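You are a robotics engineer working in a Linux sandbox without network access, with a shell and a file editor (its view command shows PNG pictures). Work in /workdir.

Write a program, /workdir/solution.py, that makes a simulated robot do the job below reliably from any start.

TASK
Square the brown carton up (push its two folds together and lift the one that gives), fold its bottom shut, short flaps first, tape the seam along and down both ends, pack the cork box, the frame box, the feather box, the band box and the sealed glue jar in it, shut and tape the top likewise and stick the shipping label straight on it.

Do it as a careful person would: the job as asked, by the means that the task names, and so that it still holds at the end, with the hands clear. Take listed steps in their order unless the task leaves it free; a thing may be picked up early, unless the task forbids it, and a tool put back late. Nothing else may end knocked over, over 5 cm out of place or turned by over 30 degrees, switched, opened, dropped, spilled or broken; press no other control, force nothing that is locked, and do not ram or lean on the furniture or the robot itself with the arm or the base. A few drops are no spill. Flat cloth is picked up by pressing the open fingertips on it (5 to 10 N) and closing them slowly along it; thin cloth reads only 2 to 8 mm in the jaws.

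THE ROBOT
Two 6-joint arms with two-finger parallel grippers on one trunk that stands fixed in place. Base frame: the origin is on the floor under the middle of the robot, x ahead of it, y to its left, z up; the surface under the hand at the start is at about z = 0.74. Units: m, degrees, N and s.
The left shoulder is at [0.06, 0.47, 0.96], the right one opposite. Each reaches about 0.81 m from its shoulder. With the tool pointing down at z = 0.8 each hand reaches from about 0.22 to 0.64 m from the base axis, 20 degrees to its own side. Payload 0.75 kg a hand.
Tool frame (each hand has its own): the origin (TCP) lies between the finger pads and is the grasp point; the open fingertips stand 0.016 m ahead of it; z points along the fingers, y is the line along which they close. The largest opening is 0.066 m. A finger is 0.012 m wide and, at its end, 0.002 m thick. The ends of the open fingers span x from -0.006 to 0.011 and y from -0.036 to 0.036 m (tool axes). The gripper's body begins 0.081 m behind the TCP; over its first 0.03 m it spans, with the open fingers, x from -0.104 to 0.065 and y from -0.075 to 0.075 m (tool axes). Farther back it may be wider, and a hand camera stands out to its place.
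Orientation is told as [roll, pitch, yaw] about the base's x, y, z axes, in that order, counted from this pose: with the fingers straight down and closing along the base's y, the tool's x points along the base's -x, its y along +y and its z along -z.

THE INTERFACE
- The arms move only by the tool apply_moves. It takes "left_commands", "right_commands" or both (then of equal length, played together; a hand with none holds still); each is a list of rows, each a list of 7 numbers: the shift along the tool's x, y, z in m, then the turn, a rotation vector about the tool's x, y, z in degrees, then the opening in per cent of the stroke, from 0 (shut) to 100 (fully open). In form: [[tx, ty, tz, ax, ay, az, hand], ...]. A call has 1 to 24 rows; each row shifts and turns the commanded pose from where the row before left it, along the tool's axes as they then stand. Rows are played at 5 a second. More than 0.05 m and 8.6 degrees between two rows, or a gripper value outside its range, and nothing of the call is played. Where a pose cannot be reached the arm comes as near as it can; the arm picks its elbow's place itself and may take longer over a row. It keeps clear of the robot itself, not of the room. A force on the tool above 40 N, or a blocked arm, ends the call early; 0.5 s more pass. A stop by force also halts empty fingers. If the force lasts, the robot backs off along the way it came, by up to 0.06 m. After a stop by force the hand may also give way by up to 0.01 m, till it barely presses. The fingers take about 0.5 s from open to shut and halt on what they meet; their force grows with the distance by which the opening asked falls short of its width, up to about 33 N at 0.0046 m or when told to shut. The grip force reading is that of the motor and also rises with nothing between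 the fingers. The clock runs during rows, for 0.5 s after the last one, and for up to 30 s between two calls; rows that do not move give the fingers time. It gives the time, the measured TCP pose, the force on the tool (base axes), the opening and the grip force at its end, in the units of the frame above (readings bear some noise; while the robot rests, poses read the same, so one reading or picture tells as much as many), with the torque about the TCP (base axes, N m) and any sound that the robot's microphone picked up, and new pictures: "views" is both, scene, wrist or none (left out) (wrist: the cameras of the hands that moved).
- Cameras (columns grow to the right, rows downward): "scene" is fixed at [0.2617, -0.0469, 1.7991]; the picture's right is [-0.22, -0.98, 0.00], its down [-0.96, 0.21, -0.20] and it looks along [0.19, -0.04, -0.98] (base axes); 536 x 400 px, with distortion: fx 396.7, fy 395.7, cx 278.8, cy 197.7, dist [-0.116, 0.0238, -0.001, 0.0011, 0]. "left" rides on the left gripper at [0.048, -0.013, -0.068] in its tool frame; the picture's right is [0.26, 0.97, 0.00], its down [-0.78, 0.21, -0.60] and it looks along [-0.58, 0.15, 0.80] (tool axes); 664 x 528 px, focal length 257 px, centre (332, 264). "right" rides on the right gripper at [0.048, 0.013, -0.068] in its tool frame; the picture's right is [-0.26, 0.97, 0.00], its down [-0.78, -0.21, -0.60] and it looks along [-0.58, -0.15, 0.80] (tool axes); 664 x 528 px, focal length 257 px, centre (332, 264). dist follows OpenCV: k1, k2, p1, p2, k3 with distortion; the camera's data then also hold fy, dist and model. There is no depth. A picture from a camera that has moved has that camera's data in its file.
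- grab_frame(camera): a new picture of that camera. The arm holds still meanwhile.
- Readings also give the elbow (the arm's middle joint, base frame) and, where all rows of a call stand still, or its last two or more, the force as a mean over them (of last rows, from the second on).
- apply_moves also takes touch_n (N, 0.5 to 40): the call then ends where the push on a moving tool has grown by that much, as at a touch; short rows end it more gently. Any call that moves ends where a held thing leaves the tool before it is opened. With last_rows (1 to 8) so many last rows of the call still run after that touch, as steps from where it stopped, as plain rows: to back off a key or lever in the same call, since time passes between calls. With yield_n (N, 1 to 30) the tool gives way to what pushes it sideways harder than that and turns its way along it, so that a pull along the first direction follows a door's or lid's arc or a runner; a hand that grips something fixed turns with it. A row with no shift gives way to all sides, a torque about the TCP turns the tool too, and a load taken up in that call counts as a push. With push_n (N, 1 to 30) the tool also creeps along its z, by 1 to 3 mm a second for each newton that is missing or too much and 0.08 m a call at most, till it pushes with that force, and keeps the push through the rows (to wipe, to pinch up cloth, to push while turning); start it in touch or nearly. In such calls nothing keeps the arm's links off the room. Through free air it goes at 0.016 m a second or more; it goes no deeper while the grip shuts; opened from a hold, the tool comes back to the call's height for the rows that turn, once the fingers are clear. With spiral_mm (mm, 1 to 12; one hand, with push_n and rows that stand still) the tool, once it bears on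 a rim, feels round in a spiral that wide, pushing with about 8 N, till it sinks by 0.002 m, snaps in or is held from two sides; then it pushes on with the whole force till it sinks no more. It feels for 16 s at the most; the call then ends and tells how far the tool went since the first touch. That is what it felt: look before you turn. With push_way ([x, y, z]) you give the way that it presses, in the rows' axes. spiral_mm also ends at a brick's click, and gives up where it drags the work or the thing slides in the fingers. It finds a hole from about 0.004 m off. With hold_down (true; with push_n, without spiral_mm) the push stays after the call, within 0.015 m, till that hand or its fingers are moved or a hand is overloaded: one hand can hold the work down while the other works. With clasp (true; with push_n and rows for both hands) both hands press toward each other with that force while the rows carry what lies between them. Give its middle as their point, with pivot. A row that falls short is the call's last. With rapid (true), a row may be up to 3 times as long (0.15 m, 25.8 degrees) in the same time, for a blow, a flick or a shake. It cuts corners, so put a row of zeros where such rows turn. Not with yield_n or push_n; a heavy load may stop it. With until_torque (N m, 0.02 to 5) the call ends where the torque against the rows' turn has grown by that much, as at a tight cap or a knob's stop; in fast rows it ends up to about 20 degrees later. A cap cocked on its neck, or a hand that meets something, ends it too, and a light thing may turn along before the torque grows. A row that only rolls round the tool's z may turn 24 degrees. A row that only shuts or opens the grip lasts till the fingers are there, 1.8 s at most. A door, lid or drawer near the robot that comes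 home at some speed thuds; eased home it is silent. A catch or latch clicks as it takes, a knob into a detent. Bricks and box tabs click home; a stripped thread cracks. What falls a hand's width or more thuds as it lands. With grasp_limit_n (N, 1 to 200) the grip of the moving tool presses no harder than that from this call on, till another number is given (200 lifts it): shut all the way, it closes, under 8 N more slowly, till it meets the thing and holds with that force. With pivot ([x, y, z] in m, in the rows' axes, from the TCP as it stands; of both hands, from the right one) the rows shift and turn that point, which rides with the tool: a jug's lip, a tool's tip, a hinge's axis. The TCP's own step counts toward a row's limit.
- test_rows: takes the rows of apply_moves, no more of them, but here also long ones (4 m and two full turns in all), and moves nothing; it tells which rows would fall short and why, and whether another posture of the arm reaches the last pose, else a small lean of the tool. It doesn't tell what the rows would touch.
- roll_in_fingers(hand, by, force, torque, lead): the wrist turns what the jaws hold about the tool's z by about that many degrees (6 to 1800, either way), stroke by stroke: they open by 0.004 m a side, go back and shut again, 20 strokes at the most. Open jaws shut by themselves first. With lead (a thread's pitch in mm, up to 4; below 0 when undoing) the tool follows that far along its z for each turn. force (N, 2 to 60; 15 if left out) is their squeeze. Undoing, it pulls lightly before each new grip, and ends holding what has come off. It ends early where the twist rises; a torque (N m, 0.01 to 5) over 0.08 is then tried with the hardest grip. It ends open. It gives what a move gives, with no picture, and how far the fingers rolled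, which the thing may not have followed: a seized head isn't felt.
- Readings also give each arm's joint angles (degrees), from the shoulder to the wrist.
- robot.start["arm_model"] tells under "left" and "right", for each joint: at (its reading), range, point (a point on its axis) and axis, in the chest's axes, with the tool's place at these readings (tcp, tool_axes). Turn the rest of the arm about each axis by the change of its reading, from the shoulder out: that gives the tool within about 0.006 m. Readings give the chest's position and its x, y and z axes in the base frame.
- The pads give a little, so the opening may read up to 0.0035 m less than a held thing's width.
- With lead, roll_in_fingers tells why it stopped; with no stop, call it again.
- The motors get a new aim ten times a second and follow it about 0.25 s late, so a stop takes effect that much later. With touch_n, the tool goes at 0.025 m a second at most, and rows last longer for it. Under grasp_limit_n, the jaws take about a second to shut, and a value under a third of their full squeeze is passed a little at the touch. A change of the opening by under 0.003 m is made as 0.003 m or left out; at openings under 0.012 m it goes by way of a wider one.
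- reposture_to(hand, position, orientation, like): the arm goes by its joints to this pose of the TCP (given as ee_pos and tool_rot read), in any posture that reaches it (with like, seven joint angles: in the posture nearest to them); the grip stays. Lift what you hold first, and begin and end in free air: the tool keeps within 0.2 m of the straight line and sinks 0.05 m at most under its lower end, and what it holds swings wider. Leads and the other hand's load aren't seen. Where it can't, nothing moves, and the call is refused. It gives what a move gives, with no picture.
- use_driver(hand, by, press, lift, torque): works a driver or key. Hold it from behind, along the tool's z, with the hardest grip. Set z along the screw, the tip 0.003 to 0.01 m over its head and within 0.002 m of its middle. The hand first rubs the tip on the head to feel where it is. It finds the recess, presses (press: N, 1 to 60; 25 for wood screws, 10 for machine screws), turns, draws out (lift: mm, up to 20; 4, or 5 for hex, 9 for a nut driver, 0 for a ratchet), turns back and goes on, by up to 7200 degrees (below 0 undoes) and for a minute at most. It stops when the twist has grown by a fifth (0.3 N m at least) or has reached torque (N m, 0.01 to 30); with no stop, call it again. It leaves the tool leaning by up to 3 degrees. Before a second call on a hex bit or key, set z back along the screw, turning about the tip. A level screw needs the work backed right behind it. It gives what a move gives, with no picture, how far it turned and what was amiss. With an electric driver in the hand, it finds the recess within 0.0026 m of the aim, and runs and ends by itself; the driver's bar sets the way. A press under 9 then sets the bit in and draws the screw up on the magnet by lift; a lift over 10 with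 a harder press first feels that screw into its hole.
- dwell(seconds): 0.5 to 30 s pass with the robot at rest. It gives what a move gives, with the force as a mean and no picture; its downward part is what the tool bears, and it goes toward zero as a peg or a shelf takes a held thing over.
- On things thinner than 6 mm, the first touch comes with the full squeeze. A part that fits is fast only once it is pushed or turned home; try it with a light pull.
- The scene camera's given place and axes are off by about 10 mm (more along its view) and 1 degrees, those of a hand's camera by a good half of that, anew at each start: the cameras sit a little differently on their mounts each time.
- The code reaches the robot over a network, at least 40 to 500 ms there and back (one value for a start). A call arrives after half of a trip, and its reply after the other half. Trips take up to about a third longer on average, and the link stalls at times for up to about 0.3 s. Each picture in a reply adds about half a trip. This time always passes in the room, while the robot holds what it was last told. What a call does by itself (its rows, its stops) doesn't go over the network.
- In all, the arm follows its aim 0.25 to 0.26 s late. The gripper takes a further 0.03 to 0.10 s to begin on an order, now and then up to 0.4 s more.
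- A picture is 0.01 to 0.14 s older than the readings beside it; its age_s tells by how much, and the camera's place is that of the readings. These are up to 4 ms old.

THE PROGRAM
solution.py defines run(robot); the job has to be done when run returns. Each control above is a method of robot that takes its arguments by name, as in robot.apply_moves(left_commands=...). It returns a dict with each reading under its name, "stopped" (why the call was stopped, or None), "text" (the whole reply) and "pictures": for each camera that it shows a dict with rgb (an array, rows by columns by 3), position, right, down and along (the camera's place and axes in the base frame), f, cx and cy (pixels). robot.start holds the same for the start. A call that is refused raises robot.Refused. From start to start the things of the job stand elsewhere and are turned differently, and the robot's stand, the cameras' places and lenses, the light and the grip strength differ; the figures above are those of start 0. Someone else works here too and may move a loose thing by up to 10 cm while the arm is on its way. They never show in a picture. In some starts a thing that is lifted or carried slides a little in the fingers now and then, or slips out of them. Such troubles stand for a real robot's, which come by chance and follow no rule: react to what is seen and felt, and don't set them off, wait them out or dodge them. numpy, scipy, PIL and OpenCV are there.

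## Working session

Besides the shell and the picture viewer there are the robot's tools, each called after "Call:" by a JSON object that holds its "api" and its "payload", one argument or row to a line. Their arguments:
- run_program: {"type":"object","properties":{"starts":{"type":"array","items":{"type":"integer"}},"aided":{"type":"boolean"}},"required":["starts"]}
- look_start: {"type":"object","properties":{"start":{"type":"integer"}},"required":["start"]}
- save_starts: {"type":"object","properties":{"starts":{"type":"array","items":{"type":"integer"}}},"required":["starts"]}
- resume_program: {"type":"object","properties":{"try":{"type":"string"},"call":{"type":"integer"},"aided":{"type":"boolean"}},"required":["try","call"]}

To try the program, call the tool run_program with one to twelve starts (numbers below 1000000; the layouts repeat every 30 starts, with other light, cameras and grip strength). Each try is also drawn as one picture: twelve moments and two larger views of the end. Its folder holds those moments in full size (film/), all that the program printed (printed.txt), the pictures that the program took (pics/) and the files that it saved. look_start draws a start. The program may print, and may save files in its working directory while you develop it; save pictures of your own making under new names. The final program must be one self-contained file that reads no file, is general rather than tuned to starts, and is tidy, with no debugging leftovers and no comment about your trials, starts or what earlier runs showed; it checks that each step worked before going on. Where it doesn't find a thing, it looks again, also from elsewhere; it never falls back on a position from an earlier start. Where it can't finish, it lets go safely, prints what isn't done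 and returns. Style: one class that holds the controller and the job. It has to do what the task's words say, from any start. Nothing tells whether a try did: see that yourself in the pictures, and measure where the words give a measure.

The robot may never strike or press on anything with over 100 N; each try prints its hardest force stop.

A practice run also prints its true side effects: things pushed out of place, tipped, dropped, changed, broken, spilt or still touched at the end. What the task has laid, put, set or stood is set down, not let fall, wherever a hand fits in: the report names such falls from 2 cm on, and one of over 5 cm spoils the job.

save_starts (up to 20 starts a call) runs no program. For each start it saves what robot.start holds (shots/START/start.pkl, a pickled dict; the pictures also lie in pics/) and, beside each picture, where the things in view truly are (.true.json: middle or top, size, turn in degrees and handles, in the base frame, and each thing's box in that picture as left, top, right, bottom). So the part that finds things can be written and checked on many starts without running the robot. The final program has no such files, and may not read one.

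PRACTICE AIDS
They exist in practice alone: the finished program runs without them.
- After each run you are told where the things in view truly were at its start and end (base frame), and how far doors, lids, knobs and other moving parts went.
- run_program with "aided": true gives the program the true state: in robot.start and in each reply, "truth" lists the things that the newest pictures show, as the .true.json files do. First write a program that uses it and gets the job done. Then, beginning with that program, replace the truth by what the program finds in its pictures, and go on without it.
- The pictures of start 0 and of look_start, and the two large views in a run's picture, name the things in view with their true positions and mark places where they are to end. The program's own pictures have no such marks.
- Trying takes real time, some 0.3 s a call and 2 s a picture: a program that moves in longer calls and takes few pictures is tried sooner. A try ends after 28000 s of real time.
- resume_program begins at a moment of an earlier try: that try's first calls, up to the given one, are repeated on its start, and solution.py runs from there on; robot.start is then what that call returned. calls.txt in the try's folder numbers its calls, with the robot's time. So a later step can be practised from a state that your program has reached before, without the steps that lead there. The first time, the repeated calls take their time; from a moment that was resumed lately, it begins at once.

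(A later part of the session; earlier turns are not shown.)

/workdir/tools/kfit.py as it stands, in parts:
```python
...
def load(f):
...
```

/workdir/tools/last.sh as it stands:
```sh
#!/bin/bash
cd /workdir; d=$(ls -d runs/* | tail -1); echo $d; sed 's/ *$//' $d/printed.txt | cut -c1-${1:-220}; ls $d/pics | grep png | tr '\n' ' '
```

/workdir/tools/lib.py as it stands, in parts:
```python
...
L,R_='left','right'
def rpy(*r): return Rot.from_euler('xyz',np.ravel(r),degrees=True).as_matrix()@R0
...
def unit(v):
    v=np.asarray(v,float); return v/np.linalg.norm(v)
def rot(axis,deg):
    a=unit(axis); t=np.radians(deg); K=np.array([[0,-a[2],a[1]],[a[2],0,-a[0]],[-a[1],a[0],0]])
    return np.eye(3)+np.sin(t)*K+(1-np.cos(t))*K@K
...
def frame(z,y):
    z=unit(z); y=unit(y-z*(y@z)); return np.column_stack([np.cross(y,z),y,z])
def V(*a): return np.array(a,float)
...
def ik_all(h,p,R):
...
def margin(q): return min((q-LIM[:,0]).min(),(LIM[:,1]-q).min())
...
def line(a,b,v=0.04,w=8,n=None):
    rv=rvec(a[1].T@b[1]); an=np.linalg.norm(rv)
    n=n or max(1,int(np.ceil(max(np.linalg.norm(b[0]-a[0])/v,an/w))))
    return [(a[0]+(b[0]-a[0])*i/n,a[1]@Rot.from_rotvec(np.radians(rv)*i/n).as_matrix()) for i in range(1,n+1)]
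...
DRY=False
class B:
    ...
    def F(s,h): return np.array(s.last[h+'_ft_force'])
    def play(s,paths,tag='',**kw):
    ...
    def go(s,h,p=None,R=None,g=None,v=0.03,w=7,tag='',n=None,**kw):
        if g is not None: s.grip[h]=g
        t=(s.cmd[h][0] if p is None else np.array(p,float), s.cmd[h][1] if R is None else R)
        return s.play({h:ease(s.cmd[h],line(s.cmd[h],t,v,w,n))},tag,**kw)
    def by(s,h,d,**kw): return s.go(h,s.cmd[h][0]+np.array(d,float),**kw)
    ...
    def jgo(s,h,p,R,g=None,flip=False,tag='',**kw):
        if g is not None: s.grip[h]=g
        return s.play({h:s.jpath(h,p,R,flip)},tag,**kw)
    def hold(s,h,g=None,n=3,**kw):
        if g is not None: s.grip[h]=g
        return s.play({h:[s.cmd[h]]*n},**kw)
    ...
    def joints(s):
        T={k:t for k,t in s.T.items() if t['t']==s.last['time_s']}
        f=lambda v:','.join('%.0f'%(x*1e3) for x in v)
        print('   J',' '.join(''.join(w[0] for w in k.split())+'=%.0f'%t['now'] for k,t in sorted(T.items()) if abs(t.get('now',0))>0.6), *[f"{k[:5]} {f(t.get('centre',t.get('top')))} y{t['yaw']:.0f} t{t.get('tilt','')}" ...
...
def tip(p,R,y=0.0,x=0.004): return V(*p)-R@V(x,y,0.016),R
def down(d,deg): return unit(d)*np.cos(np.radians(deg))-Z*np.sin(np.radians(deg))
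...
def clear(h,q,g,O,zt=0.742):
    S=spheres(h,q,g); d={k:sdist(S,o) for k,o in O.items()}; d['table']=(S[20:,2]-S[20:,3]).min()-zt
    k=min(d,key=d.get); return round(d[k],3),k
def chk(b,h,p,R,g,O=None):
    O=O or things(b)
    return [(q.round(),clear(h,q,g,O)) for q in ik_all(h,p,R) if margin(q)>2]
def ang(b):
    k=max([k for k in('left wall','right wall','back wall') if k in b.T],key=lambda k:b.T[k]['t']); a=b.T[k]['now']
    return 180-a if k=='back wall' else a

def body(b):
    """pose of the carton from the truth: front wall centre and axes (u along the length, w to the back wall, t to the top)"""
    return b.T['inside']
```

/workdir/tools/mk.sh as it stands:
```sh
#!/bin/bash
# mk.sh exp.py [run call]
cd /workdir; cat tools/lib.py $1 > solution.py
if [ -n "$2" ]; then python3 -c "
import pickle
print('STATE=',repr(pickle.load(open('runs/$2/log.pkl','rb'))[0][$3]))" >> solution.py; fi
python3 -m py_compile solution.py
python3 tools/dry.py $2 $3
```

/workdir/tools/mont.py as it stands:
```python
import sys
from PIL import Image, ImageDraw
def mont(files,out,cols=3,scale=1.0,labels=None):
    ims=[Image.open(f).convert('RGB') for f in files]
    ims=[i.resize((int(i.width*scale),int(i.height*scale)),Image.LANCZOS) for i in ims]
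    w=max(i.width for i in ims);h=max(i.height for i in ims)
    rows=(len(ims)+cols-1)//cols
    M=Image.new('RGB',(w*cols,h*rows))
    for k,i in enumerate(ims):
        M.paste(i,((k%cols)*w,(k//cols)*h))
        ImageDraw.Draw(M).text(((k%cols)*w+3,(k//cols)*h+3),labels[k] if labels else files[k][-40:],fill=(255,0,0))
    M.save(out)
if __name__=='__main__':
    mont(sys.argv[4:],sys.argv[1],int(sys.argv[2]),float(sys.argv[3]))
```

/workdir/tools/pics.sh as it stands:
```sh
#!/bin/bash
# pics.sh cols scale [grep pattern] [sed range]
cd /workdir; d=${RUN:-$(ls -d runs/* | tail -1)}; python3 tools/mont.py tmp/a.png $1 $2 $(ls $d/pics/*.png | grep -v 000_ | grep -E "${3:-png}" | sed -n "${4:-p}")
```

View /workdir/runs/030_start0/film.png

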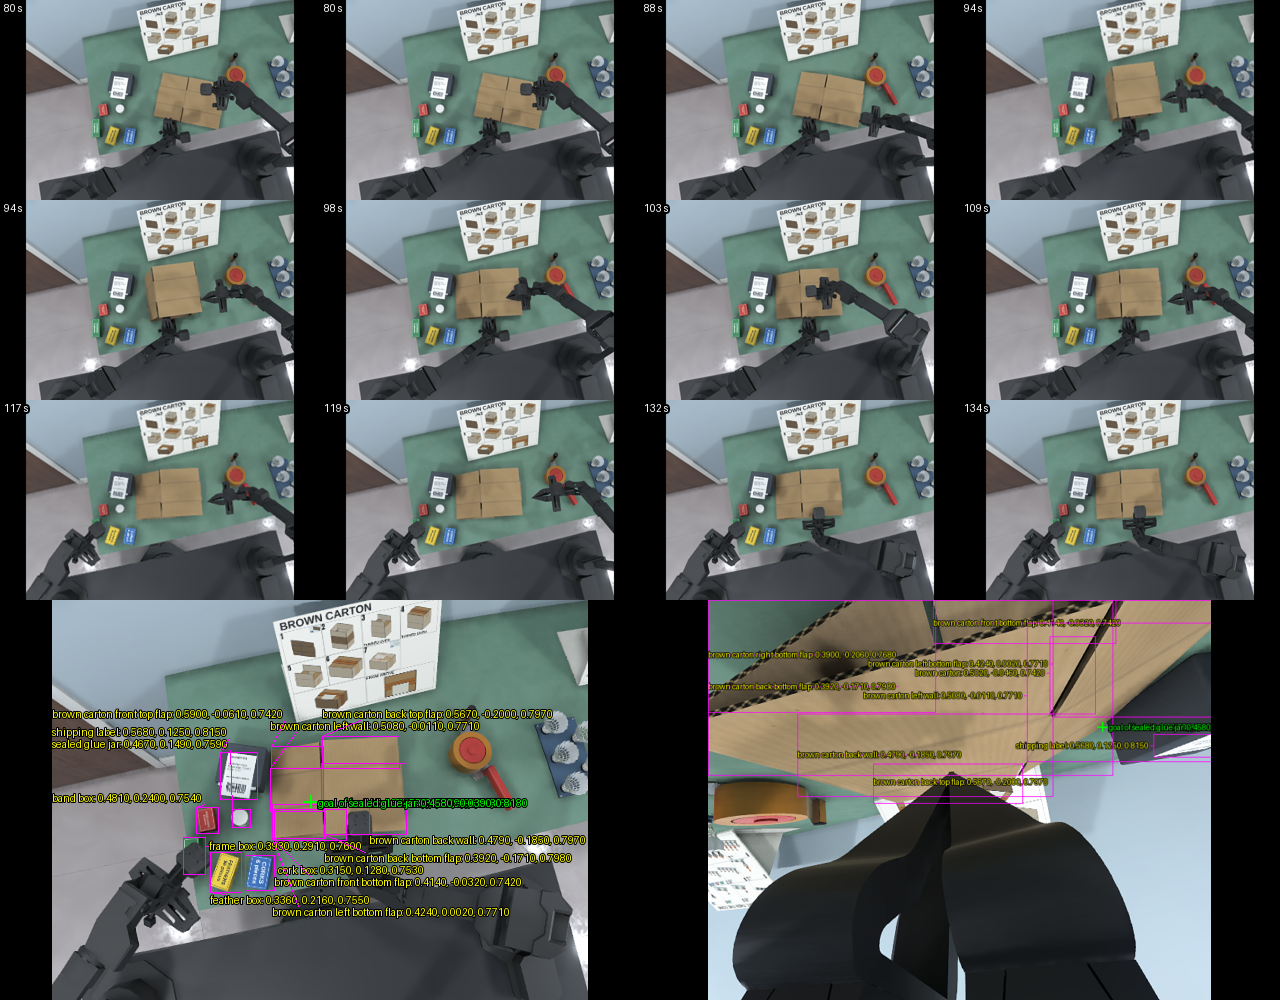

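```bash
cd /workdir && cat tools/dry.py; python3 - <<'E'
import pickle
log,hist=pickle.load(open('runs/029_start0/log.pkl','rb'))
print(sorted(log))
s=pickle.loads(log[78])
for k,t in s['T'].items(): print(k,{a:b for a,b in t.items() if a not in('name','box','boxes')})
print(s['cmd'],s['qc'])
E
cat runs/029_start0/printed.txt | cut -c1-1500
```

```text
import sys,pickle,io,contextlib,os,copy
sys.path.insert(0,'/workdir'); import solution as S, numpy as np
run,call=(sys.argv[1],int(sys.argv[2])) if len(sys.argv)>2 else (None,0)
class Fake:
    class Refused(Exception): pass
    def __init__(s):
        if run: s.start=dict([r for n,t,r,c in pickle.load(open(f'/workdir/runs/{run}/log.pkl','rb'))[1] if n<=call][-1]); s.start['truth']=[]
        else:
            k=getattr(S,'START',0); s.start=pickle.load(open(f'/workdir/shots/{k}/start.pkl','rb')); sys.path.insert(0,'/workdir/tools'); import lay
            s.start['truth']=list(lay.truth(k).values())+[{'name':'red tape gun','centre':[.476,-.519,.769],'yaw':13.,'tilt':0,'handles':[[.389,-.557,.769]]}]
        s.cur=dict(s.start); s.cur['truth']=[]
        s.pose=pickle.loads(S.STATE)['raw'] if run else {h:(np.array(s.cur[h+'_ee_pos']),S.rpy(s.cur[h+'_tool_rot'])) for h in ('left','right')}
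    def apply_moves(s,**k):
        s.cur=dict(s.cur)
        for h in s.pose:
            for r in k.get(h+'_commands',[]):
                p,R=s.pose[h]; s.pose[h]=p,R=p+R@r[:3],R@S.Rot.from_rotvec(np.radians(r[3:6])).as_matrix()
                q=S.ik(h,p,R,np.delete(s.cur[h+'_joint angles'],2)); s.cur[h+'_joint angles']=np.insert(q,2,0)
        s.cur['stopped']=None
        return s.cur
    def grab_frame(s,camera): return {'pictures':{camera:{'rgb':None}}}
S.DRY=True; os.chdir('/workdir/tmp'); f=io.StringIO()
with contextlib.redirect_stdout(f): S.run(Fake())
for l in f.getvalue().split('\n'):
    if l.startswith('ERR') or os.environ.get('V'): print('DRY',l.rstrip()[:250])
[63, 64, 65, 66, 67, 68, 69, 70, 71, 72, 73, 74, 75, 76, 77, 78, 79, 80, 81, 82, 83, 84, 85, 86, 87, 88, 89, 90, 91, 92]
brown carton {'centre': [0.4897, -0.1377, 0.744], 'size': [0.21, 0.101, 0.004], 'yaw': -111.0, 'tilt': 0, 'foot_top_z': [0.74, 0.743], 't': 151.8}
cork box {'centre': [0.3197, 0.1253, 0.755], 'size': [0.084, 0.055, 0.027], 'yaw': 159.0, 'tilt': 0, 'foot_top_z': [0.74, 0.767], 't': 151.8}
inside {'top': [0.4487, -0.1217, 0.82], 'size': [0.198, 0.138], 'yaw': -111.0, 't': 151.8}
frame box {'centre': [0.3977, 0.2883, 0.762], 'size': [0.095, 0.042, 0.04], 'yaw': 172.0, 'tilt': 0, 'foot_top_z': [0.74, 0.78], 't': 151.8}
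feather box {'centre': [0.3407, 0.2133, 0.757], 'size': [0.09, 0.05, 0.03], 'yaw': 150.0, 'tilt': 0, 'foot_top_z': [0.74, 0.77], 't': 151.8}
band box {'centre': [0.4857, 0.2373, 0.756], 'size': [0.06, 0.045, 0.029], 'yaw': 179.0, 'tilt': 0, 'foot_top_z': [0.74, 0.769], 't': 151.8}
sealed glue jar {'centre': [0.4717, 0.1463, 0.761], 'size': [0.044, 0.044, 0.038], 'yaw': -27.0, 'tilt': 0, 'foot_top_z': [0.74, 0.778], 't': 151.8}
shipping label {'centre': [0.5727, 0.1223, 0.817], 'size': [0.076, 0.114, 0.0], 'yaw': -110.0, 'tilt': 0, 'foot_top_z': [0.814, 0.816], 't': 151.8}
left bottom flap {'centre': [0.4447, -0.0197, 0.82], 'handles': [[0.4157, -0.0127, 0.843]], 'moves': 'turns', 'axis': [-0.06, -0.16, 0.98], 'pivot': [0.4807, -0.0337, 0.82], 'now': 0.0, 'shut_open': [90.0, 0.0], 't': 151.8}
left wall {'centre': [0.5237, -0.0507, 0.82], 'moves': 'turns', 'axis': [-0.93, 0.36, 0.0], 'pivot': [0.5187, -0.0647, 0.893], 'now': 79.9, 'shut_open': [90.0, 0.0], 't': 151.8}
front bottom flap {'centre': [0.4077, -0.1057, 0.744], 'handles': [[0.3917, -0.0637, 0.744]], 'moves': 'turns', 'axis': [0.36, 0.93, 0.0], 'pivot': [0.4427, -0.1197, 0.744], 'now': 0.0, 'shut_open': [90.0, 0.0], 't': 151.8}
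left top flap {'centre': [0.5737, -0.1537, 0.781], 'handles': [[0.6007, -0.1647, 0.781]], 'moves': 'turns', 'axis': [0.35, 0.82, -0.45], 'pivot': [0.5387, -0.1387, 0.781], 'now': 0.0, 'shut_open': [90.0, 0.0], 't': 98.8}
front top flap {'centre': [0.5717, -0.1737, 0.744], 'handles': [[0.5997, -0.1837, 0.744]], 'moves': 'turns', 'axis': [-0.33, -0.94, 0.0], 'pivot': [0.5357, -0.1617, 0.744], 'now': 0.1, 'shut_open': [90.0, 0.0], 't': 141.5}
back bottom flap {'centre': [0.3977, -0.1297, 0.896], 'handles': [[0.3577, -0.1507, 0.896]], 'moves': 'turns', 'axis': [-0.36, -0.93, 0.0], 'pivot': [0.4337, -0.1437, 0.895], 'now': -0.9, 'shut_open': [90.0, 0.0], 't': 151.8}
back wall {'centre': [0.4807, -0.1627, 0.895], 'moves': 'turns', 'axis': [-0.93, 0.36, 0.0], 'pivot': [0.4417, -0.2607, 0.893], 'now': 100.1, 'shut_open': [90.0, 0.0], 't': 151.8}
label feeder {'centre': [0.5977, 0.1133, 0.779], 'size': [0.12, 0.118, 0.075], 'yaw': -110.0, 'tilt': 0, 'foot_top_z': [0.74, 0.815], 't': 69.8}
back top flap {'centre': [0.5947, -0.1147, 0.885], 'handles': [[0.6217, -0.1257, 0.885]], 'moves': 'turns', 'axis': [0.36, 0.93, 0.0], 'pivot': [0.5587, -0.1017, 0.885], 'now': 0.0, 'shut_open': [90.0, 0.0], 't': 143.4}
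red tape gun {'centre': [0.4807, -0.5217, 0.771], 'size': [0.307, 0.125, 0.058], 'yaw': 13.0, 'tilt': 0, 'foot_top_z': [0.74, 0.798], 'handles': [[0.3937, -0.5597, 0.771]], 't': 98.8}
right bottom flap {'centre': [0.3677, -0.2177, 0.819], 'handles': [[0.3417, -0.2027, 0.796]], 'moves': 'turns', 'axis': [0.06, 0.16, -0.98], 'pivot': [0.4027, -0.2327, 0.819], 'now': 1.5, 'shut_open': [90.0, 0.0], 't': 151.8}
right wall {'centre': [0.4467, -0.2497, 0.819], 'moves': 'turns', 'axis': [-0.93, 0.36, 0.0], 'pivot': [0.4517, -0.2357, 0.745], 'now': 79.9, 'shut_open': [90.0, 0.0], 't': 151.8}
right top flap {'centre': [0.5257, -0.2807, 0.819], 'handles': [[0.5527, -0.2917, 0.819]], 'moves': 'turns', 'axis': [-0.06, -0.16, 0.98], 'pivot': [0.4897, -0.2667, 0.819], 'now': 0.0, 'shut_open': [90.0, 0.0], 't': 151.8}
{'left': (array([ 0.33598551, -0.11696396,  0.74288562]), array([[ 0.33675572,  0.79394997,  0.50620059],
       [ 0.87727864, -0.06928156, -0.474955  ],
       [-0.34202014,  0.60402277, -0.71984631]])), 'right': (array([ 0.34441347, -0.27652296,  0.87512716]), array([[-2.05551411e-01, -9.33580426e-01,  2.93557838e-01],
       [-5.35479734e-01,  3.58367950e-01,  7.64744315e-01],
       [-8.19152044e-01, -1.29393940e-17, -5.73576436e-01]]))} {'left': array([ 70.43484688,  57.59690032,  70.19533982, -59.04013397,
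        21.7613411 ,  17.00923649]), 'right': array([  10.23233742,    5.18521692,  146.34311018,   98.1194941 ,
         45.03399959, -144.82056995])}
63 85 84.3 2.9 -111.0 | 64 70 70.9 2.1 -111.0 | 65 55 55.6 1.5 -111.0 | 66 40 52.6 1.4 -111.0 | 67 55 56.5 1.4 -111.0 | 68 70 70.5 1.4 -111.0 | 69 90 89.8 1.4 -111.0 | 70 110 109.0 1.4 -111.0 | 71 125 123.8 1.6 -111.0 | 72 140 135.0 2.7 -109.0 | 73 120 113.2 2.2 -111.0 | 74 100 92.9 1.8 -111.0 | 75 85 80.0 1.5 -111.0 | 76 70 79.9 1.5 -111.0 | 77 55 79.9 1.5 -111.0 | 78 70 79.9 1.5 -111.0 | 79 90 80.5 1.5 -113.0 | 80 110 85.5 1.5 -113.0 | 81 125 89.9 1.5 -113.0 | 82 140 90.1 1.5 -113.0 | 83 155 89.7 1.5 -130.0 | 84 140 89.6 1.5 -130.0 | 85 120 89.6 1.5 -130.0 | 86 100 89.6 1.5 -130.0 | 87 85 89.6 1.5 -130.0 | 88 70 89.6 1.5 -130.0 | 89.6
89.5
89.5
look 92
   J bbf=-1 bw=90 rbf=2 rw=90
                                                                                                                                                                                                                                                                                                                                                                                                                                                                                                                                                                                                                                                                                                                                                                                                                                                                                                                                                                                                                                                                                                                                                                                                                                                                                                                                                                                                                                                                                                                                                            
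```

```bash
cd /workdir && python3 - <<'E'
s=open('tools/lib.py').read()
i=s.index('def body(b):')
s=s[:i]+'''def carton(b):
    """box centre and axes (u length, n to the top, w front->back) from the truth"""
    t0=max(t['t'] for k,t in b.T.items() if 'flap' in k); a=np.radians(ang(b)); d=V(np.cos(a),0,np.sin(a)); o=V(np.sin(a),0,-np.cos(a))
    W={'front':-.075*d-.00175*Z,'back':.075*d+.00175*Z,'left':-.105*X-.00175*o,'right':.105*X+.00175*o}; A=[];P=[]
    for k,t in b.T.items():
        if t['t']!=t0: continue
        w=k.split()
        if k=='brown carton': A.append(W['front']); P.append(t['centre'])
        elif w[-1]=='wall': A.append(W[w[0]]); P.append(t['centre'])
        elif w[-1]=='flap': A.append(W[w[0]]+Y*(.0505 if w[0] in('front','back') else .047)*(1 if w[1]=='top' else -1)); P.append(t['pivot'])
    A=np.array(A);P=np.array(P); R=Rot.align_vectors(P-P.mean(0),A-A.mean(0))[0].as_matrix()
    return P.mean(0)-R@A.mean(0),R[:,0],R[:,1],R[:,2]
def cshow(b,tag=''):
    C,u,n,w=carton(b); f=lambda v:','.join('%.0f'%x for x in v)
    print(b.n,tag,'C',f(C*1e3),'yaw %.0f nz %.0f'%(np.degrees(np.arctan2(u[1],u[0])),np.degrees(np.arcsin(n[2]))),'sq %.0f'%ang(b),
      ' '.join(k[0]+k.split()[1][0]+'=%.0f'%t['now'] for k,t in sorted(b.T.items(),key=lambda x:x[0].split()[1:2]) if 'flap' in k and t['t']==b.last['time_s'] and abs(t['now'])>1),'FL',f(b.F(L)),'FR',f(b.F(R_)))
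def clook(b,tag='',views='both'):
    b.play({h:[b.cmd[h]] for h in b.cmd},views=views); cshow(b,'look '+tag)
def both(b,a,c,v=0.02,w=6,**kw):
    P={L:line(b.cmd[L],a,v,w),R_:line(b.cmd[R_],c,v,w)}; n=max(map(len,P.values()))
    return b.play({L:line(b.cmd[L],a,n=n),R_:line(b.cmd[R_],c,n=n)},**kw)
'''
open('tools/lib.py','w').write(s)
E
cat > exp/e21.py <<'E'
def main(b):
    b.verbose=False
    cshow(b)
    C,u,n,w=carton(b)
    b.by(R_,0.08*Z+0.05*u); b.jgo(R_,V(0.33,-0.3,1.08),rpy(0,0,30))
    b.by(L,0.02*Z-0.02*X); b.by(L,V(-0.02,0.05,0.08)); b.by(L,V(0,0.08,0.1)); b.jgo(L,V(0.3,0.25,1.05),rpy(0,0,-60)); clook(b)
    C,u,n,w=carton(b)
    G=C+0.0767*w-0.11*n; print(C,u,G)
    for a in (20,35,50,65):
        for s in (1,-1): print(a,s,chk(b,R_,G,frame(rot(Z,a)@n,s*Z),50))
E
V=1 tools/mk.sh exp/e21.py 029_start0 92
```

```text
DRY 92  C 535,-73,821 yaw -130 nz -0 sq 90 rb=2 FL -1,7,10 FR 5,2,-3
DRY 99 look  C 535,-73,821 yaw -130 nz -0 sq 90 rb=2 FL -1,7,10 FR 5,2,-3
DRY [ 0.5354 -0.0729  0.8205] [-0.6437 -0.7653 -0.0009] [ 0.4513 -0.0022  0.8973]
DRY 20 1 [(array([  69.,   67.,   47.,  -90.,   89., -156.]), (np.float64(0.059), 'base')), (array([ 69.,  67.,  47.,  90., -89.,  24.]), (np.float64(0.059), 'base'))]
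DRY 20 -1 [(array([ 69.,  67.,  47., -90.,  89.,  24.]), (np.float64(0.059), 'base')), (array([  69.,   67.,   47.,   90.,  -89., -156.]), (np.float64(0.059), 'base'))]
DRY 35 1 [(array([  68.,   56.,   71., -100.,   77., -142.]), (np.float64(0.05), 'base')), (array([ 68.,  56.,  71.,  80., -77.,  38.]), (np.float64(0.05), 'base'))]
DRY 35 -1 [(array([  68.,   56.,   71., -100.,   77.,   38.]), (np.float64(0.05), 'base')), (array([  68.,   56.,   71.,   80.,  -77., -142.]), (np.float64(0.05), 'base'))]
DRY 50 1 [(array([  66.,   49.,   87., -116.,   67., -129.]), (np.float64(0.052), 'base')), (array([ 66.,  49.,  87.,  64., -67.,  51.]), (np.float64(0.052), 'base'))]
DRY 50 -1 [(array([  66.,   49.,   87., -116.,   67.,   51.]), (np.float64(0.052), 'base')), (array([  66.,   49.,   87.,   64.,  -67., -129.]), (np.float64(0.052), 'base'))]
DRY 65 1 [(array([  61.,   44.,   98., -137.,   60., -115.]), (np.float64(0.064), 'base')), (array([ 61.,  44.,  98.,  43., -60.,  65.]), (np.float64(0.064), 'base'))]
DRY 65 -1 [(array([  61.,   44.,   98., -137.,   60.,   65.]), (np.float64(0.064), 'base')), (array([  61.,   44.,   98.,   43.,  -60., -115.]), (np.float64(0.064), 'base'))]
DRY 
DRY 
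```

```bash
cd /workdir && cat > exp/e21.py <<'E'
def main(b):
    b.verbose=False
    C,u,n,w=carton(b)
    b.by(R_,0.08*Z+0.05*u); b.jgo(R_,V(0.33,-0.3,1.08),rpy(0,0,30))
    b.by(L,0.02*Z-0.02*X); b.by(L,V(-0.02,0.05,0.08)); b.by(L,V(0,0.08,0.1)); b.jgo(L,V(0.3,0.25,1.05),rpy(0,0,-60)); clook(b)
    C,u,n,w=carton(b); M=np.column_stack([u,n,w])
    G=C+0.0767*w-0.11*n; R=frame(rot(Z,35)@n,-Z)
    b.jgo(R_,G-0.05*R[:,2]+0.12*Z,R,g=50); b.go(R_,G-0.05*R[:,2]); b.go(R_,G,v=0.01); b.hold(R_,0,2); clook(b)
    at=lambda C1,M1:(C1+M1@M.T@(G-C),M1@M.T@R)
    b.go(R_,*at(V(0.45,-0.15,C[2]+0.01),M),v=0.01); clook(b)
    M1=np.column_stack([-X,-Z,-Y])
    b.go(R_,*at(V(0.42,-0.12,0.92),M1),v=0.01,w=4); clook(b)
    b.go(R_,*at(V(0.42,-0.12,0.866),M1),v=0.01,w=4); clook(b)
    b.hold(R_,60,2); b.by(R_,0.08*Z); clook(b)
E
tools/mk.sh exp/e21.py 029_start0 92
```

```text
(no output)
```

Call:
{"api": "resume_program", "payload": {
  "try": "029_start0",
  "call": 92,
  "aided": true
}}

```text
start 0: the program ran to its end; ended at 233 s after 22 calls; force stops 0; side effects: none; picture: runs/031_start0/film.png
truly, at the start (base frame, m): brown carton middle [0.39, -0.174, 0.742], turned -68.0 degrees; cork box middle [0.325, 0.031, 0.753], turned 174.0 degrees; brown carton inside top [0.348, -0.191, 0.818], turned -68.0 degrees; frame box middle [0.448, 0.032, 0.76], turned 171.0 degrees; feather box middle [0.336, 0.216, 0.755], turned 150.0 degrees; band box middle [0.481, 0.24, 0.754], turned 179.0 degrees; sealed glue jar middle [0.467, 0.149, 0.759], turned -27.0 degrees; shipping label middle [0.568, 0.125, 0.815], turned -110.0 degrees; brown carton left bottom flap middle [0.3, -0.178, 0.748], turned to 0.0 degrees (shut 90.0, open 0.0); brown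 carton left wall middle [0.378, -0.146, 0.748], turned to 2.0 degrees (shut 90.0, open 0.0); brown carton front bottom flap middle [0.307, -0.208, 0.742], turned to 0.0 degrees (shut 90.0, open 0.0); brown carton left top flap middle [0.457, -0.115, 0.748], turned to 0.0 degrees (shut 90.0, open 0.0); brown carton front top flap middle [0.472, -0.141, 0.742], turned to 0.0 degrees (shut 90.0, open 0.0); brown carton back bottom flap middle [0.363, -0.347, 0.751], turned to 0.0 degrees (shut 90.0, open 0.0); brown carton back wall middle [0.446, -0.313, 0.751], turned to 178.0 degrees (shut 90.0, open 0.0); label feeder middle [0.593, 0.116, 0.777], turned -110.0 degrees
truly, at the end (base frame, m): brown carton middle [0.45, -0.051, 0.866], turned -179.0 degrees; cork box middle [0.315, 0.128, 0.753], turned 159.0 degrees; brown carton inside top [0.451, -0.127, 0.911], turned -179.0 degrees; frame box middle [0.393, 0.291, 0.76], turned 172.0 degrees; feather box middle [0.336, 0.216, 0.755], turned 150.0 degrees; band box middle [0.481, 0.24, 0.754], turned 179.0 degrees; sealed glue jar middle [0.467, 0.149, 0.759], turned -27.0 degrees; shipping label middle [0.568, 0.125, 0.815], turned -110.0 degrees; brown carton back bottom flap middle [0.404, -0.197, 0.955], turned to 0.5 degrees (shut 90.0, open 0.0); brown carton right bottom flap middle [0.321, -0.126, 0.951], turned to 1.4 degrees (shut 90.0, open 0.0); brown carton left bottom flap middle [0.533, -0.122, 0.951], turned to 0.3 degrees (shut 90.0, open 0.0); brown carton front bottom flap middle [0.45, -0.051, 0.955], turned to 0.0 degrees (shut 90.0, open 0.0); brown carton back wall middle [0.404, -0.197, 0.866], turned to 109.0 degrees (shut 90.0, open 0.0); brown carton right wall middle [0.32, -0.125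, 0.866], turned to 71.0 degrees (shut 90.0, open 0.0); brown carton left wall middle [0.534, -0.122, 0.866], turned to 71.0 degrees (shut 90.0, open 0.0); brown carton back top flap middle [0.404, -0.197, 0.778], turned to 0.0 degrees (shut 90.0, open 0.0)
truly, parts that move: brown carton left bottom flap turns from 90 (shut) to 0 (open) degrees: 0 at the start, 0 to 0.3 on the way, 0.3 at the end; brown carton left wall turns from 90 (shut) to 0 (open) degrees: 2 at the start, 2 to 109 on the way, 71 at the end; brown carton front bottom flap turns from 90 (shut) to 0 (open) degrees: 0 at the start, -0.2 to 0 on the way, 0 at the end; brown carton left top flap turns from 90 (shut) to 0 (open) degrees: 0 at the start, 0 to 0 on the way, 0 at the end; brown carton front top flap turns from 90 (shut) to 0 (open) degrees: 0 at the start, 0 to 0.2 on the way, 0.2 at the end; brown carton back bottom flap turns from 90 (shut) to 0 (open) degrees: 0 at the start, -2.6 to 0.8 on the way, 0.5 at the end; brown carton back wall turns from 90 (shut) to 0 (open) degrees: 178 at the start, 45 to 178 on the way, 109 at the end; brown carton right bottom flap turns from 90 (shut) to 0 (open) degrees: 2.9 at the start, 1.4 to 2.9 on the way, 1.4 at the end
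```

```bash
cd /workdir && tools/last.sh; tools/pics.sh 3 1 scene
```

```text
runs/031_start0
99 look  C 528,-83,819 yaw -130 nz 0 sq 80 rb=2 FL -0,0,-4 FR -5,-4,-4
104 look  C 527,-83,821 yaw -130 nz -0 sq 80 rb=2 FL -0,0,-5 FR -4,-7,3
106 look  C 452,-148,830 yaw -130 nz -1 sq 77 rb=2 FL 0,0,-5 FR 2,6,-6
109 look  C 430,-130,916 yaw -179 nz -86 sq 71 bb=-3 rb=1 FL -1,0,-6 FR -1,2,-4
111 look  C 432,-127,869 yaw -179 nz -89 sq 71 rb=1 FL 0,-0,-5 FR -1,1,7
114 look  C 432,-127,868 yaw -179 nz -90 sq 71 rb=1 FL -0,-1,-4 FR -0,-0,-4

125_left.png 125_right.png 125_scene.png 133_left.png 133_right.png 133_scene.png 138_left.png 138_right.png 138_scene.png 140_left.png 140_right.png 140_scene.png 143_left.png 143_right.png 143_scene.png 145_left.png 145_right.png 145_scene.png 148_left.png 148_right.png 148_scene.png 
```

View /workdir/tmp/a.png

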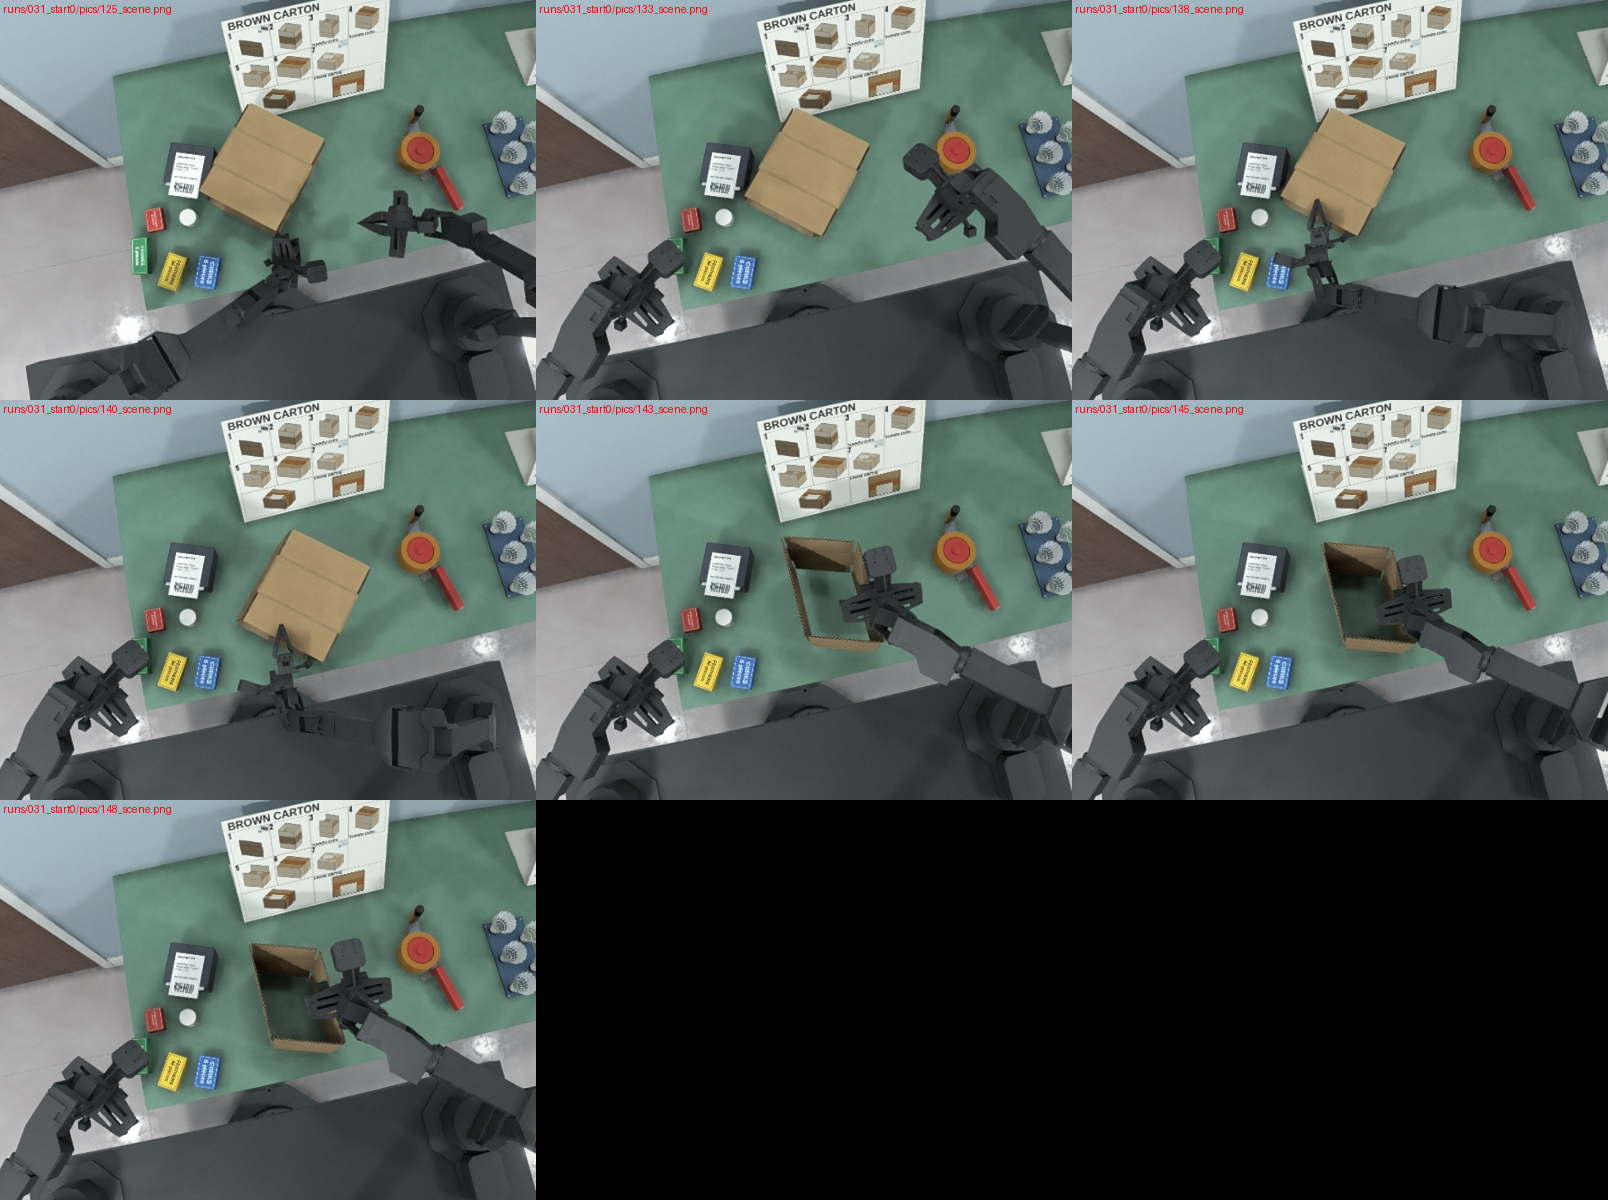

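```bash
cd /workdir && cat > exp/e22.py <<'E'
def main(b):
    b.verbose=False
    def at(a,dz=0):
        d=u*np.cos(np.radians(a))+w*np.sin(np.radians(a)); o=0.075*d+0.00175*w-0.08*u; m=V(C[0],C[1],0.742+0.238+dz)
        return (m-o,frame(-Z,-w)),(m+o,frame(down(X,70),-w))
    def sweep(A):
        P=[at(a) for a in A]; b.play({L:[p[0] for p in P],R_:[p[1] for p in P]}); b.joints()
    for top in (120,140,155):
        C,u,n,w=carton(b); u=unit(u*V(1,1,0)); w=np.cross(u,-Z); a=ang(b)
        if a>87: break
        l,r=at(a,0.06); b.jgo(R_,*r,g=60); b.jgo(L,*l,g=60); both(b,*at(a),v=0.015); b.grip={L:0,R_:0}; clook(b)
        sweep(np.arange(a,top+1,4)); clook(b,views='scene'); sweep(np.arange(top,88,-4)); b.grip={L:80,R_:80}; clook(b,views='scene'); both(b,*at(90,0.06)); clook(b,views='scene')
        for i in range(2): b.hold(R_,n=24); b.joints()
E
tools/mk.sh exp/e22.py 031_start0 114
```

```text
DRY ERR RuntimeError('no ik left [ 0.3748 -0.0549  1.04  ] []') [164, 308, 146, 139]
```

Call:
{"api": "resume_program", "payload": {
  "try": "031_start0",
  "call": 114,
  "aided": true
}}

```text
start 0: the program ran to its end; ended at 235 s after 1 calls; force stops 0; side effects: none; picture: runs/032_start0/film.png
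truly, at the start (base frame, m): brown carton middle [0.39, -0.174, 0.742], turned -68.0 degrees; cork box middle [0.325, 0.031, 0.753], turned 174.0 degrees; brown carton inside top [0.348, -0.191, 0.818], turned -68.0 degrees; frame box middle [0.448, 0.032, 0.76], turned 171.0 degrees; feather box middle [0.336, 0.216, 0.755], turned 150.0 degrees; band box middle [0.481, 0.24, 0.754], turned 179.0 degrees; sealed glue jar middle [0.467, 0.149, 0.759], turned -27.0 degrees; shipping label middle [0.568, 0.125, 0.815], turned -110.0 degrees; brown carton left bottom flap middle [0.3, -0.178, 0.748], turned to 0.0 degrees (shut 90.0, open 0.0); brown carton left wall middle [0.378, -0.146, 0.748], turned to 2.0 degrees (shut 90.0, open 0.0); brown carton front bottom flap middle [0.307, -0.208, 0.742], turned to 0.0 degrees (shut 90.0, open 0.0); brown carton left top flap middle [0.457, -0.115, 0.748], turned to 0.0 degrees (shut 90.0, open 0.0); brown carton front top flap middle [0.472, -0.141, 0.742], turned to 0.0 degrees (shut 90.0, open 0.0); brown carton back bottom flap middle [0.363, -0.347, 0.751], turned to 0.0 degrees (shut 90.0, open 0.0); brown carton back wall middle [0.446, -0.313, 0.751], turned to 178.0 degrees (shut 90.0, open 0.0); label feeder middle [0.593, 0.116, 0.777], turned -110.0 degrees
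truly, at the end (base frame, m): brown carton middle [0.45, -0.051, 0.866], turned -179.0 degrees; cork box middle [0.315, 0.128, 0.753], turned 159.0 degrees; brown carton inside top [0.451, -0.127, 0.911], turned -179.0 degrees; frame box middle [0.393, 0.291, 0.76], turned 172.0 degrees; feather box middle [0.336, 0.216, 0.755], turned 150.0 degrees; band box middle [0.481, 0.24, 0.754], turned 179.0 degrees; sealed glue jar middle [0.467, 0.149, 0.759], turned -27.0 degrees; shipping label middle [0.568, 0.125, 0.815], turned -110.0 degrees; brown carton back bottom flap middle [0.404, -0.197, 0.955], turned to 0.5 degrees (shut 90.0, open 0.0); brown carton left bottom flap middle [0.533, -0.122, 0.951], turned to 0.3 degrees (shut 90.0, open 0.0); brown carton front bottom flap middle [0.45, -0.051, 0.955], turned to 0.0 degrees (shut 90.0, open 0.0); brown carton back wall middle [0.404, -0.197, 0.866], turned to 109.0 degrees (shut 90.0, open 0.0); brown carton left wall middle [0.534, -0.122, 0.866], turned to 71.0 degrees (shut 90.0, open 0.0); brown carton right bottom flap middle [0.321, -0.126, 0.951], turned to 1.4 degrees (shut 90.0, open 0.0); brown carton right wall middle [0.32, -0.125, 0.866], turned to 71.0 degrees (shut 90.0, open 0.0); brown carton left top flap middle [0.534, -0.123, 0.782], turned to -0.7 degrees (shut 90.0, open 0.0)
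truly, parts that move: brown carton left bottom flap turns from 90 (shut) to 0 (open) degrees: 0 at the start, 0 to 0.3 on the way, 0.3 at the end; brown carton left wall turns from 90 (shut) to 0 (open) degrees: 2 at the start, 2 to 71 on the way, 71 at the end; brown carton front bottom flap turns from 90 (shut) to 0 (open) degrees: 0 at the start, 0 to 0 on the way, 0 at the end; brown carton left top flap turns from 90 (shut) to 0 (open) degrees: 0 at the start, -0.7 to 0 on the way, -0.7 at the end; brown carton front top flap turns from 90 (shut) to 0 (open) degrees: 0 at the start, 0 to 0.2 on the way, 0.2 at the end; brown carton back bottom flap turns from 90 (shut) to 0 (open) degrees: 0 at the start, -2.6 to 0.8 on the way, 0.5 at the end; brown carton back wall turns from 90 (shut) to 0 (open) degrees: 178 at the start, 90.5 to 178 on the way, 109 at the end; brown carton right bottom flap turns from 90 (shut) to 0 (open) degrees: 1.5 at the start, 1.4 to 1.5 on the way, 1.4 at the end
```

```bash
cd /workdir && tools/last.sh; tools/pics.sh 4 0.7 scene
```

```text
runs/032_start0
ERR RuntimeError('no ik left [ 0.3748 -0.0549  1.04  ] []') [164, 308, 146, 139]

152_left.png 152_right.png 152_scene.png 
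```

```bash
cd /workdir && cat >> tools/lib.py <<'E'
def score(b,h,path,O=None,g=50):
    """worst margin of a path (about degrees), best of the two wrist branches"""
    best=(-99,False)
    for k in (0,1):
        m=99; prev=None
        for t in path:
            Q=ik_all(h,t[0],t[1])
            if not Q: return (-99,False)
            q=Q[k]; m=min(m,margin(q),(q[2]-25)*0.7,abs(q[4])*1.5-8)
            if prev is not None and np.abs(q-prev).max()>150: m=-50
            prev=q
            if O: m=min(m,clear(h,q,g,O)[0]*1000)
        best=max(best,(m-3*k-0.01*np.abs(ik_all(h,*path[0][:2])[k]-b.qc[h]).sum(),bool(k)))
    return best
def pick(b,h,fam,O=None,g=50):
    S={k:score(b,h,P,O,g) for k,P in fam.items()}; k=max(S,key=S.get); print('pick',h,k,'%.0f'%S[k][0],S[k][1]); return k,S[k][1]
def level(b):
    C,u,n,w=carton(b); u=unit(u*V(1,1,0)); n=Z*np.sign(n[2]); return C,u,n,np.cross(u,n)
E
cat > exp/e22.py <<'E'
def main(b):
    b.verbose=False
    C,u,n,w=level(b); a=ang(b); G=C+0.075*(u*np.cos(np.radians(a))+w*np.sin(np.radians(a)))+0.11*Z; R=frame(down(X,70),-w); 
    b.jgo(R_,G+0.05*Z,R,g=60); b.go(R_,G,v=0.015); b.hold(R_,0,2); b.by(R_,0.015*Z)
    Q=rot(Z,85); b.go(R_,V(0.42,-0.13,C[2]+0.015)+Q@(G-C),Q@rot(w,-20)@R if 0 else Q@R,w=4); b.by(R_,-0.017*Z); b.hold(R_,60,2); b.by(R_,V(0,-0.03,0.06)); b.jgo(R_,V(0.3,-0.35,1.08),rpy(0,0,60)); clook(b,views='scene')
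    def at(a,dz=0,e=(45,70)):
        d=u*np.cos(np.radians(a))+w*np.sin(np.radians(a)); o=0.075*d+0.00175*w-0.08*u; m=V(C[0],C[1],0.742+0.238+dz)
        return (m+o,frame(down(u,e[0]),w)),(m-o,frame(down(-u,e[1]),-w))
    def sweep(A):
        P=[at(a) for a in A]; b.play({L:[p[0] for p in P],R_:[p[1] for p in P]}); b.joints()
    for top in (120,140,155):
        C,u,n,w=level(b); a=ang(b)
        if DRY: u,w,C=Q@u,Q@w,V(0.42,-0.13,0)
        if a>87: break
        l,r=at(a,0.05); b.jgo(R_,*r,g=60); b.jgo(L,*l,g=60); both(b,*at(a),v=0.015); b.grip={L:0,R_:0}; clook(b)
        sweep(np.arange(a,top+1,4)); clook(b,views='scene'); sweep(np.arange(top,88,-4)); b.grip={L:80,R_:80}; clook(b,views='scene'); both(b,*at(90,0.05)); clook(b,views='scene')
        for i in range(2): b.hold(R_,n=24); b.joints()
E
tools/mk.sh exp/e22.py 031_start0 114
```

```text
DRY ERR RuntimeError('no ik left [ 0.4963 -0.0796  1.03  ] []') [164, 330, 146, 139]
```

```bash
cd /workdir && sed -i 's/0.42,-0.13/0.39,-0.09/g; s/e=(45,70)/e=(35,70)/' exp/e22.py && tools/mk.sh exp/e22.py 031_start0 114
```

```text
(no output)
```

Call:
{"api": "resume_program", "payload": {
  "try": "031_start0",
  "call": 114,
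  "aided": true
}}

```text
start 0: the program ran to its end; ended at 283 s after 22 calls; force stops 0; side effects: none; picture: runs/033_start0/film.png
truly, at the start (base frame, m): brown carton middle [0.39, -0.174, 0.742], turned -68.0 degrees; cork box middle [0.325, 0.031, 0.753], turned 174.0 degrees; brown carton inside top [0.348, -0.191, 0.818], turned -68.0 degrees; frame box middle [0.448, 0.032, 0.76], turned 171.0 degrees; feather box middle [0.336, 0.216, 0.755], turned 150.0 degrees; band box middle [0.481, 0.24, 0.754], turned 179.0 degrees; sealed glue jar middle [0.467, 0.149, 0.759], turned -27.0 degrees; shipping label middle [0.568, 0.125, 0.815], turned -110.0 degrees; brown carton left bottom flap middle [0.3, -0.178, 0.748], turned to 0.0 degrees (shut 90.0, open 0.0); brown carton left wall middle [0.378, -0.146, 0.748], turned to 2.0 degrees (shut 90.0, open 0.0); brown carton front bottom flap middle [0.307, -0.208, 0.742], turned to 0.0 degrees (shut 90.0, open 0.0); brown carton left top flap middle [0.457, -0.115, 0.748], turned to 0.0 degrees (shut 90.0, open 0.0); brown carton front top flap middle [0.472, -0.141, 0.742], turned to 0.0 degrees (shut 90.0, open 0.0); brown carton back bottom flap middle [0.363, -0.347, 0.751], turned to 0.0 degrees (shut 90.0, open 0.0); brown carton back wall middle [0.446, -0.313, 0.751], turned to 178.0 degrees (shut 90.0, open 0.0); label feeder middle [0.593, 0.116, 0.777], turned -110.0 degrees
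truly, at the end (base frame, m): brown carton middle [0.309, -0.094, 0.866], turned -87.0 degrees; cork box middle [0.315, 0.128, 0.753], turned 159.0 degrees; brown carton inside top [0.386, -0.09, 0.911], turned -87.0 degrees; frame box middle [0.393, 0.291, 0.76], turned 172.0 degrees; feather box middle [0.336, 0.216, 0.755], turned 150.0 degrees; band box middle [0.481, 0.24, 0.754], turned 179.0 degrees; sealed glue jar middle [0.467, 0.149, 0.759], turned -27.0 degrees; shipping label middle [0.568, 0.125, 0.815], turned -110.0 degrees; brown carton back bottom flap middle [0.464, -0.09, 0.955], turned to -1.4 degrees (shut 90.0, open 0.0); brown carton front bottom flap middle [0.309, -0.094, 0.955], turned to -0.8 degrees (shut 90.0, open 0.0); brown carton right bottom flap middle [0.391, -0.2, 0.951], turned to -1.5 degrees (shut 90.0, open 0.0); brown carton left bottom flap middle [0.381, 0.016, 0.951], turned to -1.4 degrees (shut 90.0, open 0.0); brown carton back wall middle [0.463, -0.09, 0.866], turned to 91.5 degrees (shut 90.0, open 0.0); brown carton right wall middle [0.391, -0.199, 0.866], turned to 88.5 degrees (shut 90.0, open 0.0); brown carton left wall middle [0.381, 0.015, 0.866], turned to 88.5 degrees (shut 90.0, open 0.0); brown carton back top flap middle [0.463, -0.09, 0.778], turned to 0.4 degrees (shut 90.0, open 0.0)
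truly, parts that move: brown carton left bottom flap turns from 90 (shut) to 0 (open) degrees: 0 at the start, -9.6 to 0.5 on the way, -1.4 at the end; brown carton left wall turns from 90 (shut) to 0 (open) degrees: 2 at the start, 2 to 116.2 on the way, 88.5 at the end; brown carton front bottom flap turns from 90 (shut) to 0 (open) degrees: 0 at the start, -1 to 0 on the way, -0.8 at the end; brown carton left top flap turns from 90 (shut) to 0 (open) degrees: 0 at the start, 0 to 0 on the way, 0 at the end; brown carton front top flap turns from 90 (shut) to 0 (open) degrees: 0 at the start, 0 to 0 on the way, 0 at the end; brown carton back bottom flap turns from 90 (shut) to 0 (open) degrees: 0 at the start, -2.2 to 0.7 on the way, -1.4 at the end; brown carton back wall turns from 90 (shut) to 0 (open) degrees: 178 at the start, 63.8 to 178 on the way, 91.5 at the end; brown carton right bottom flap turns from 90 (shut) to 0 (open) degrees: 1.4 at the start, -4.4 to 1.4 on the way, -1.5 at the end
```

```bash
cd /workdir && tools/last.sh; tools/pics.sh 4 0.6 scene
```

```text
runs/033_start0
124 look  C 394,-98,868 yaw -93 nz -90 sq 71 rb=1 FL -1,1,-4 FR 5,3,2
128 look  C 397,-98,869 yaw -92 nz -89 sq 71 lb=-4 FL 8,-6,10 FR 0,-0,3
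   J bw=64 fbf=-1 lbf=-10 lw=116 rbf=-4 rw=116 insid 402,-133,915 y-91 t
130 look  C 394,-100,870 yaw -90 nz -89 sq 116 lb=-10 rb=-4 FL 9,-9,4 FR 5,6,-1
   J bbf=-2 bw=89 fbf=-1 lbf=-4 lw=91 rbf=-2 rw=91 insid 395,-98,914 y-90 t
132 look  C 391,-95,868 yaw -87 nz -90 sq 88 lb=-1 bb=-1 rb=-2 FL 3,-3,1 FR -1,1,-0
134 look  C 391,-95,868 yaw -87 nz -90 sq 88 lb=-1 bb=-1 rb=-2 FL -3,2,-4 FR 2,-0,-5
   J bbf=-1 bw=92 fbf=-1 lbf=-1 lw=88 rbf=-2 rw=88 insid 391,-93,913 y-87 t
   J bbf=-1 bw=92 fbf=-1 lbf=-1 lw=88 rbf=-2 rw=88 insid 391,-93,913 y-87 t

153_left.png 153_right.png 153_scene.png 164_scene.png 168_left.png 168_right.png 168_scene.png 170_scene.png 172_scene.png 174_scene.png 
```

```bash
cd /workdir && cat > exp/e23.py <<'E'
def main(b):
    b.verbose=False
    C,u,n,w=level(b); D={L:u,R_:-u}
    def at(h,a,r=0.055,el=None):
        d=D[h]; H=C-0.1067*d+0.047*Z; e=Z*np.cos(np.radians(a))+d*np.sin(np.radians(a)); o=Z*np.sin(np.radians(a))-d*np.cos(np.radians(a))
        return tip(H+r*e+0.005*o,frame(down(d,el or max(45,a-70)),np.cross(Z,d)))
    for h in D: b.by(h,-0.09*D[h],g=0); b.jgo(h,*at(h,-25))
    for top in (30,60,90,110,125):
        b.play({h:[at(h,a) for a in np.arange(-20,top+1,5)] for h in D}); clook(b,top,views='scene')
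        b.play({h:[at(h,a) for a in np.arange(top,-21,-10)] for h in D}); cshow(b)
        b.hold(R_,n=24); cshow(b)
    clook(b)
E
tools/mk.sh exp/e23.py 033_start0 136
```

```text
DRY ERR TypeError('can only concatenate str (not "int") to str') [164, 324, 294]
```

```bash
cd /workdir && sed -i "s/cshow(b,'look '+tag)/cshow(b,f'look {tag}')/" tools/lib.py && tools/mk.sh exp/e23.py 033_start0 136
```

```text
(no output)
```

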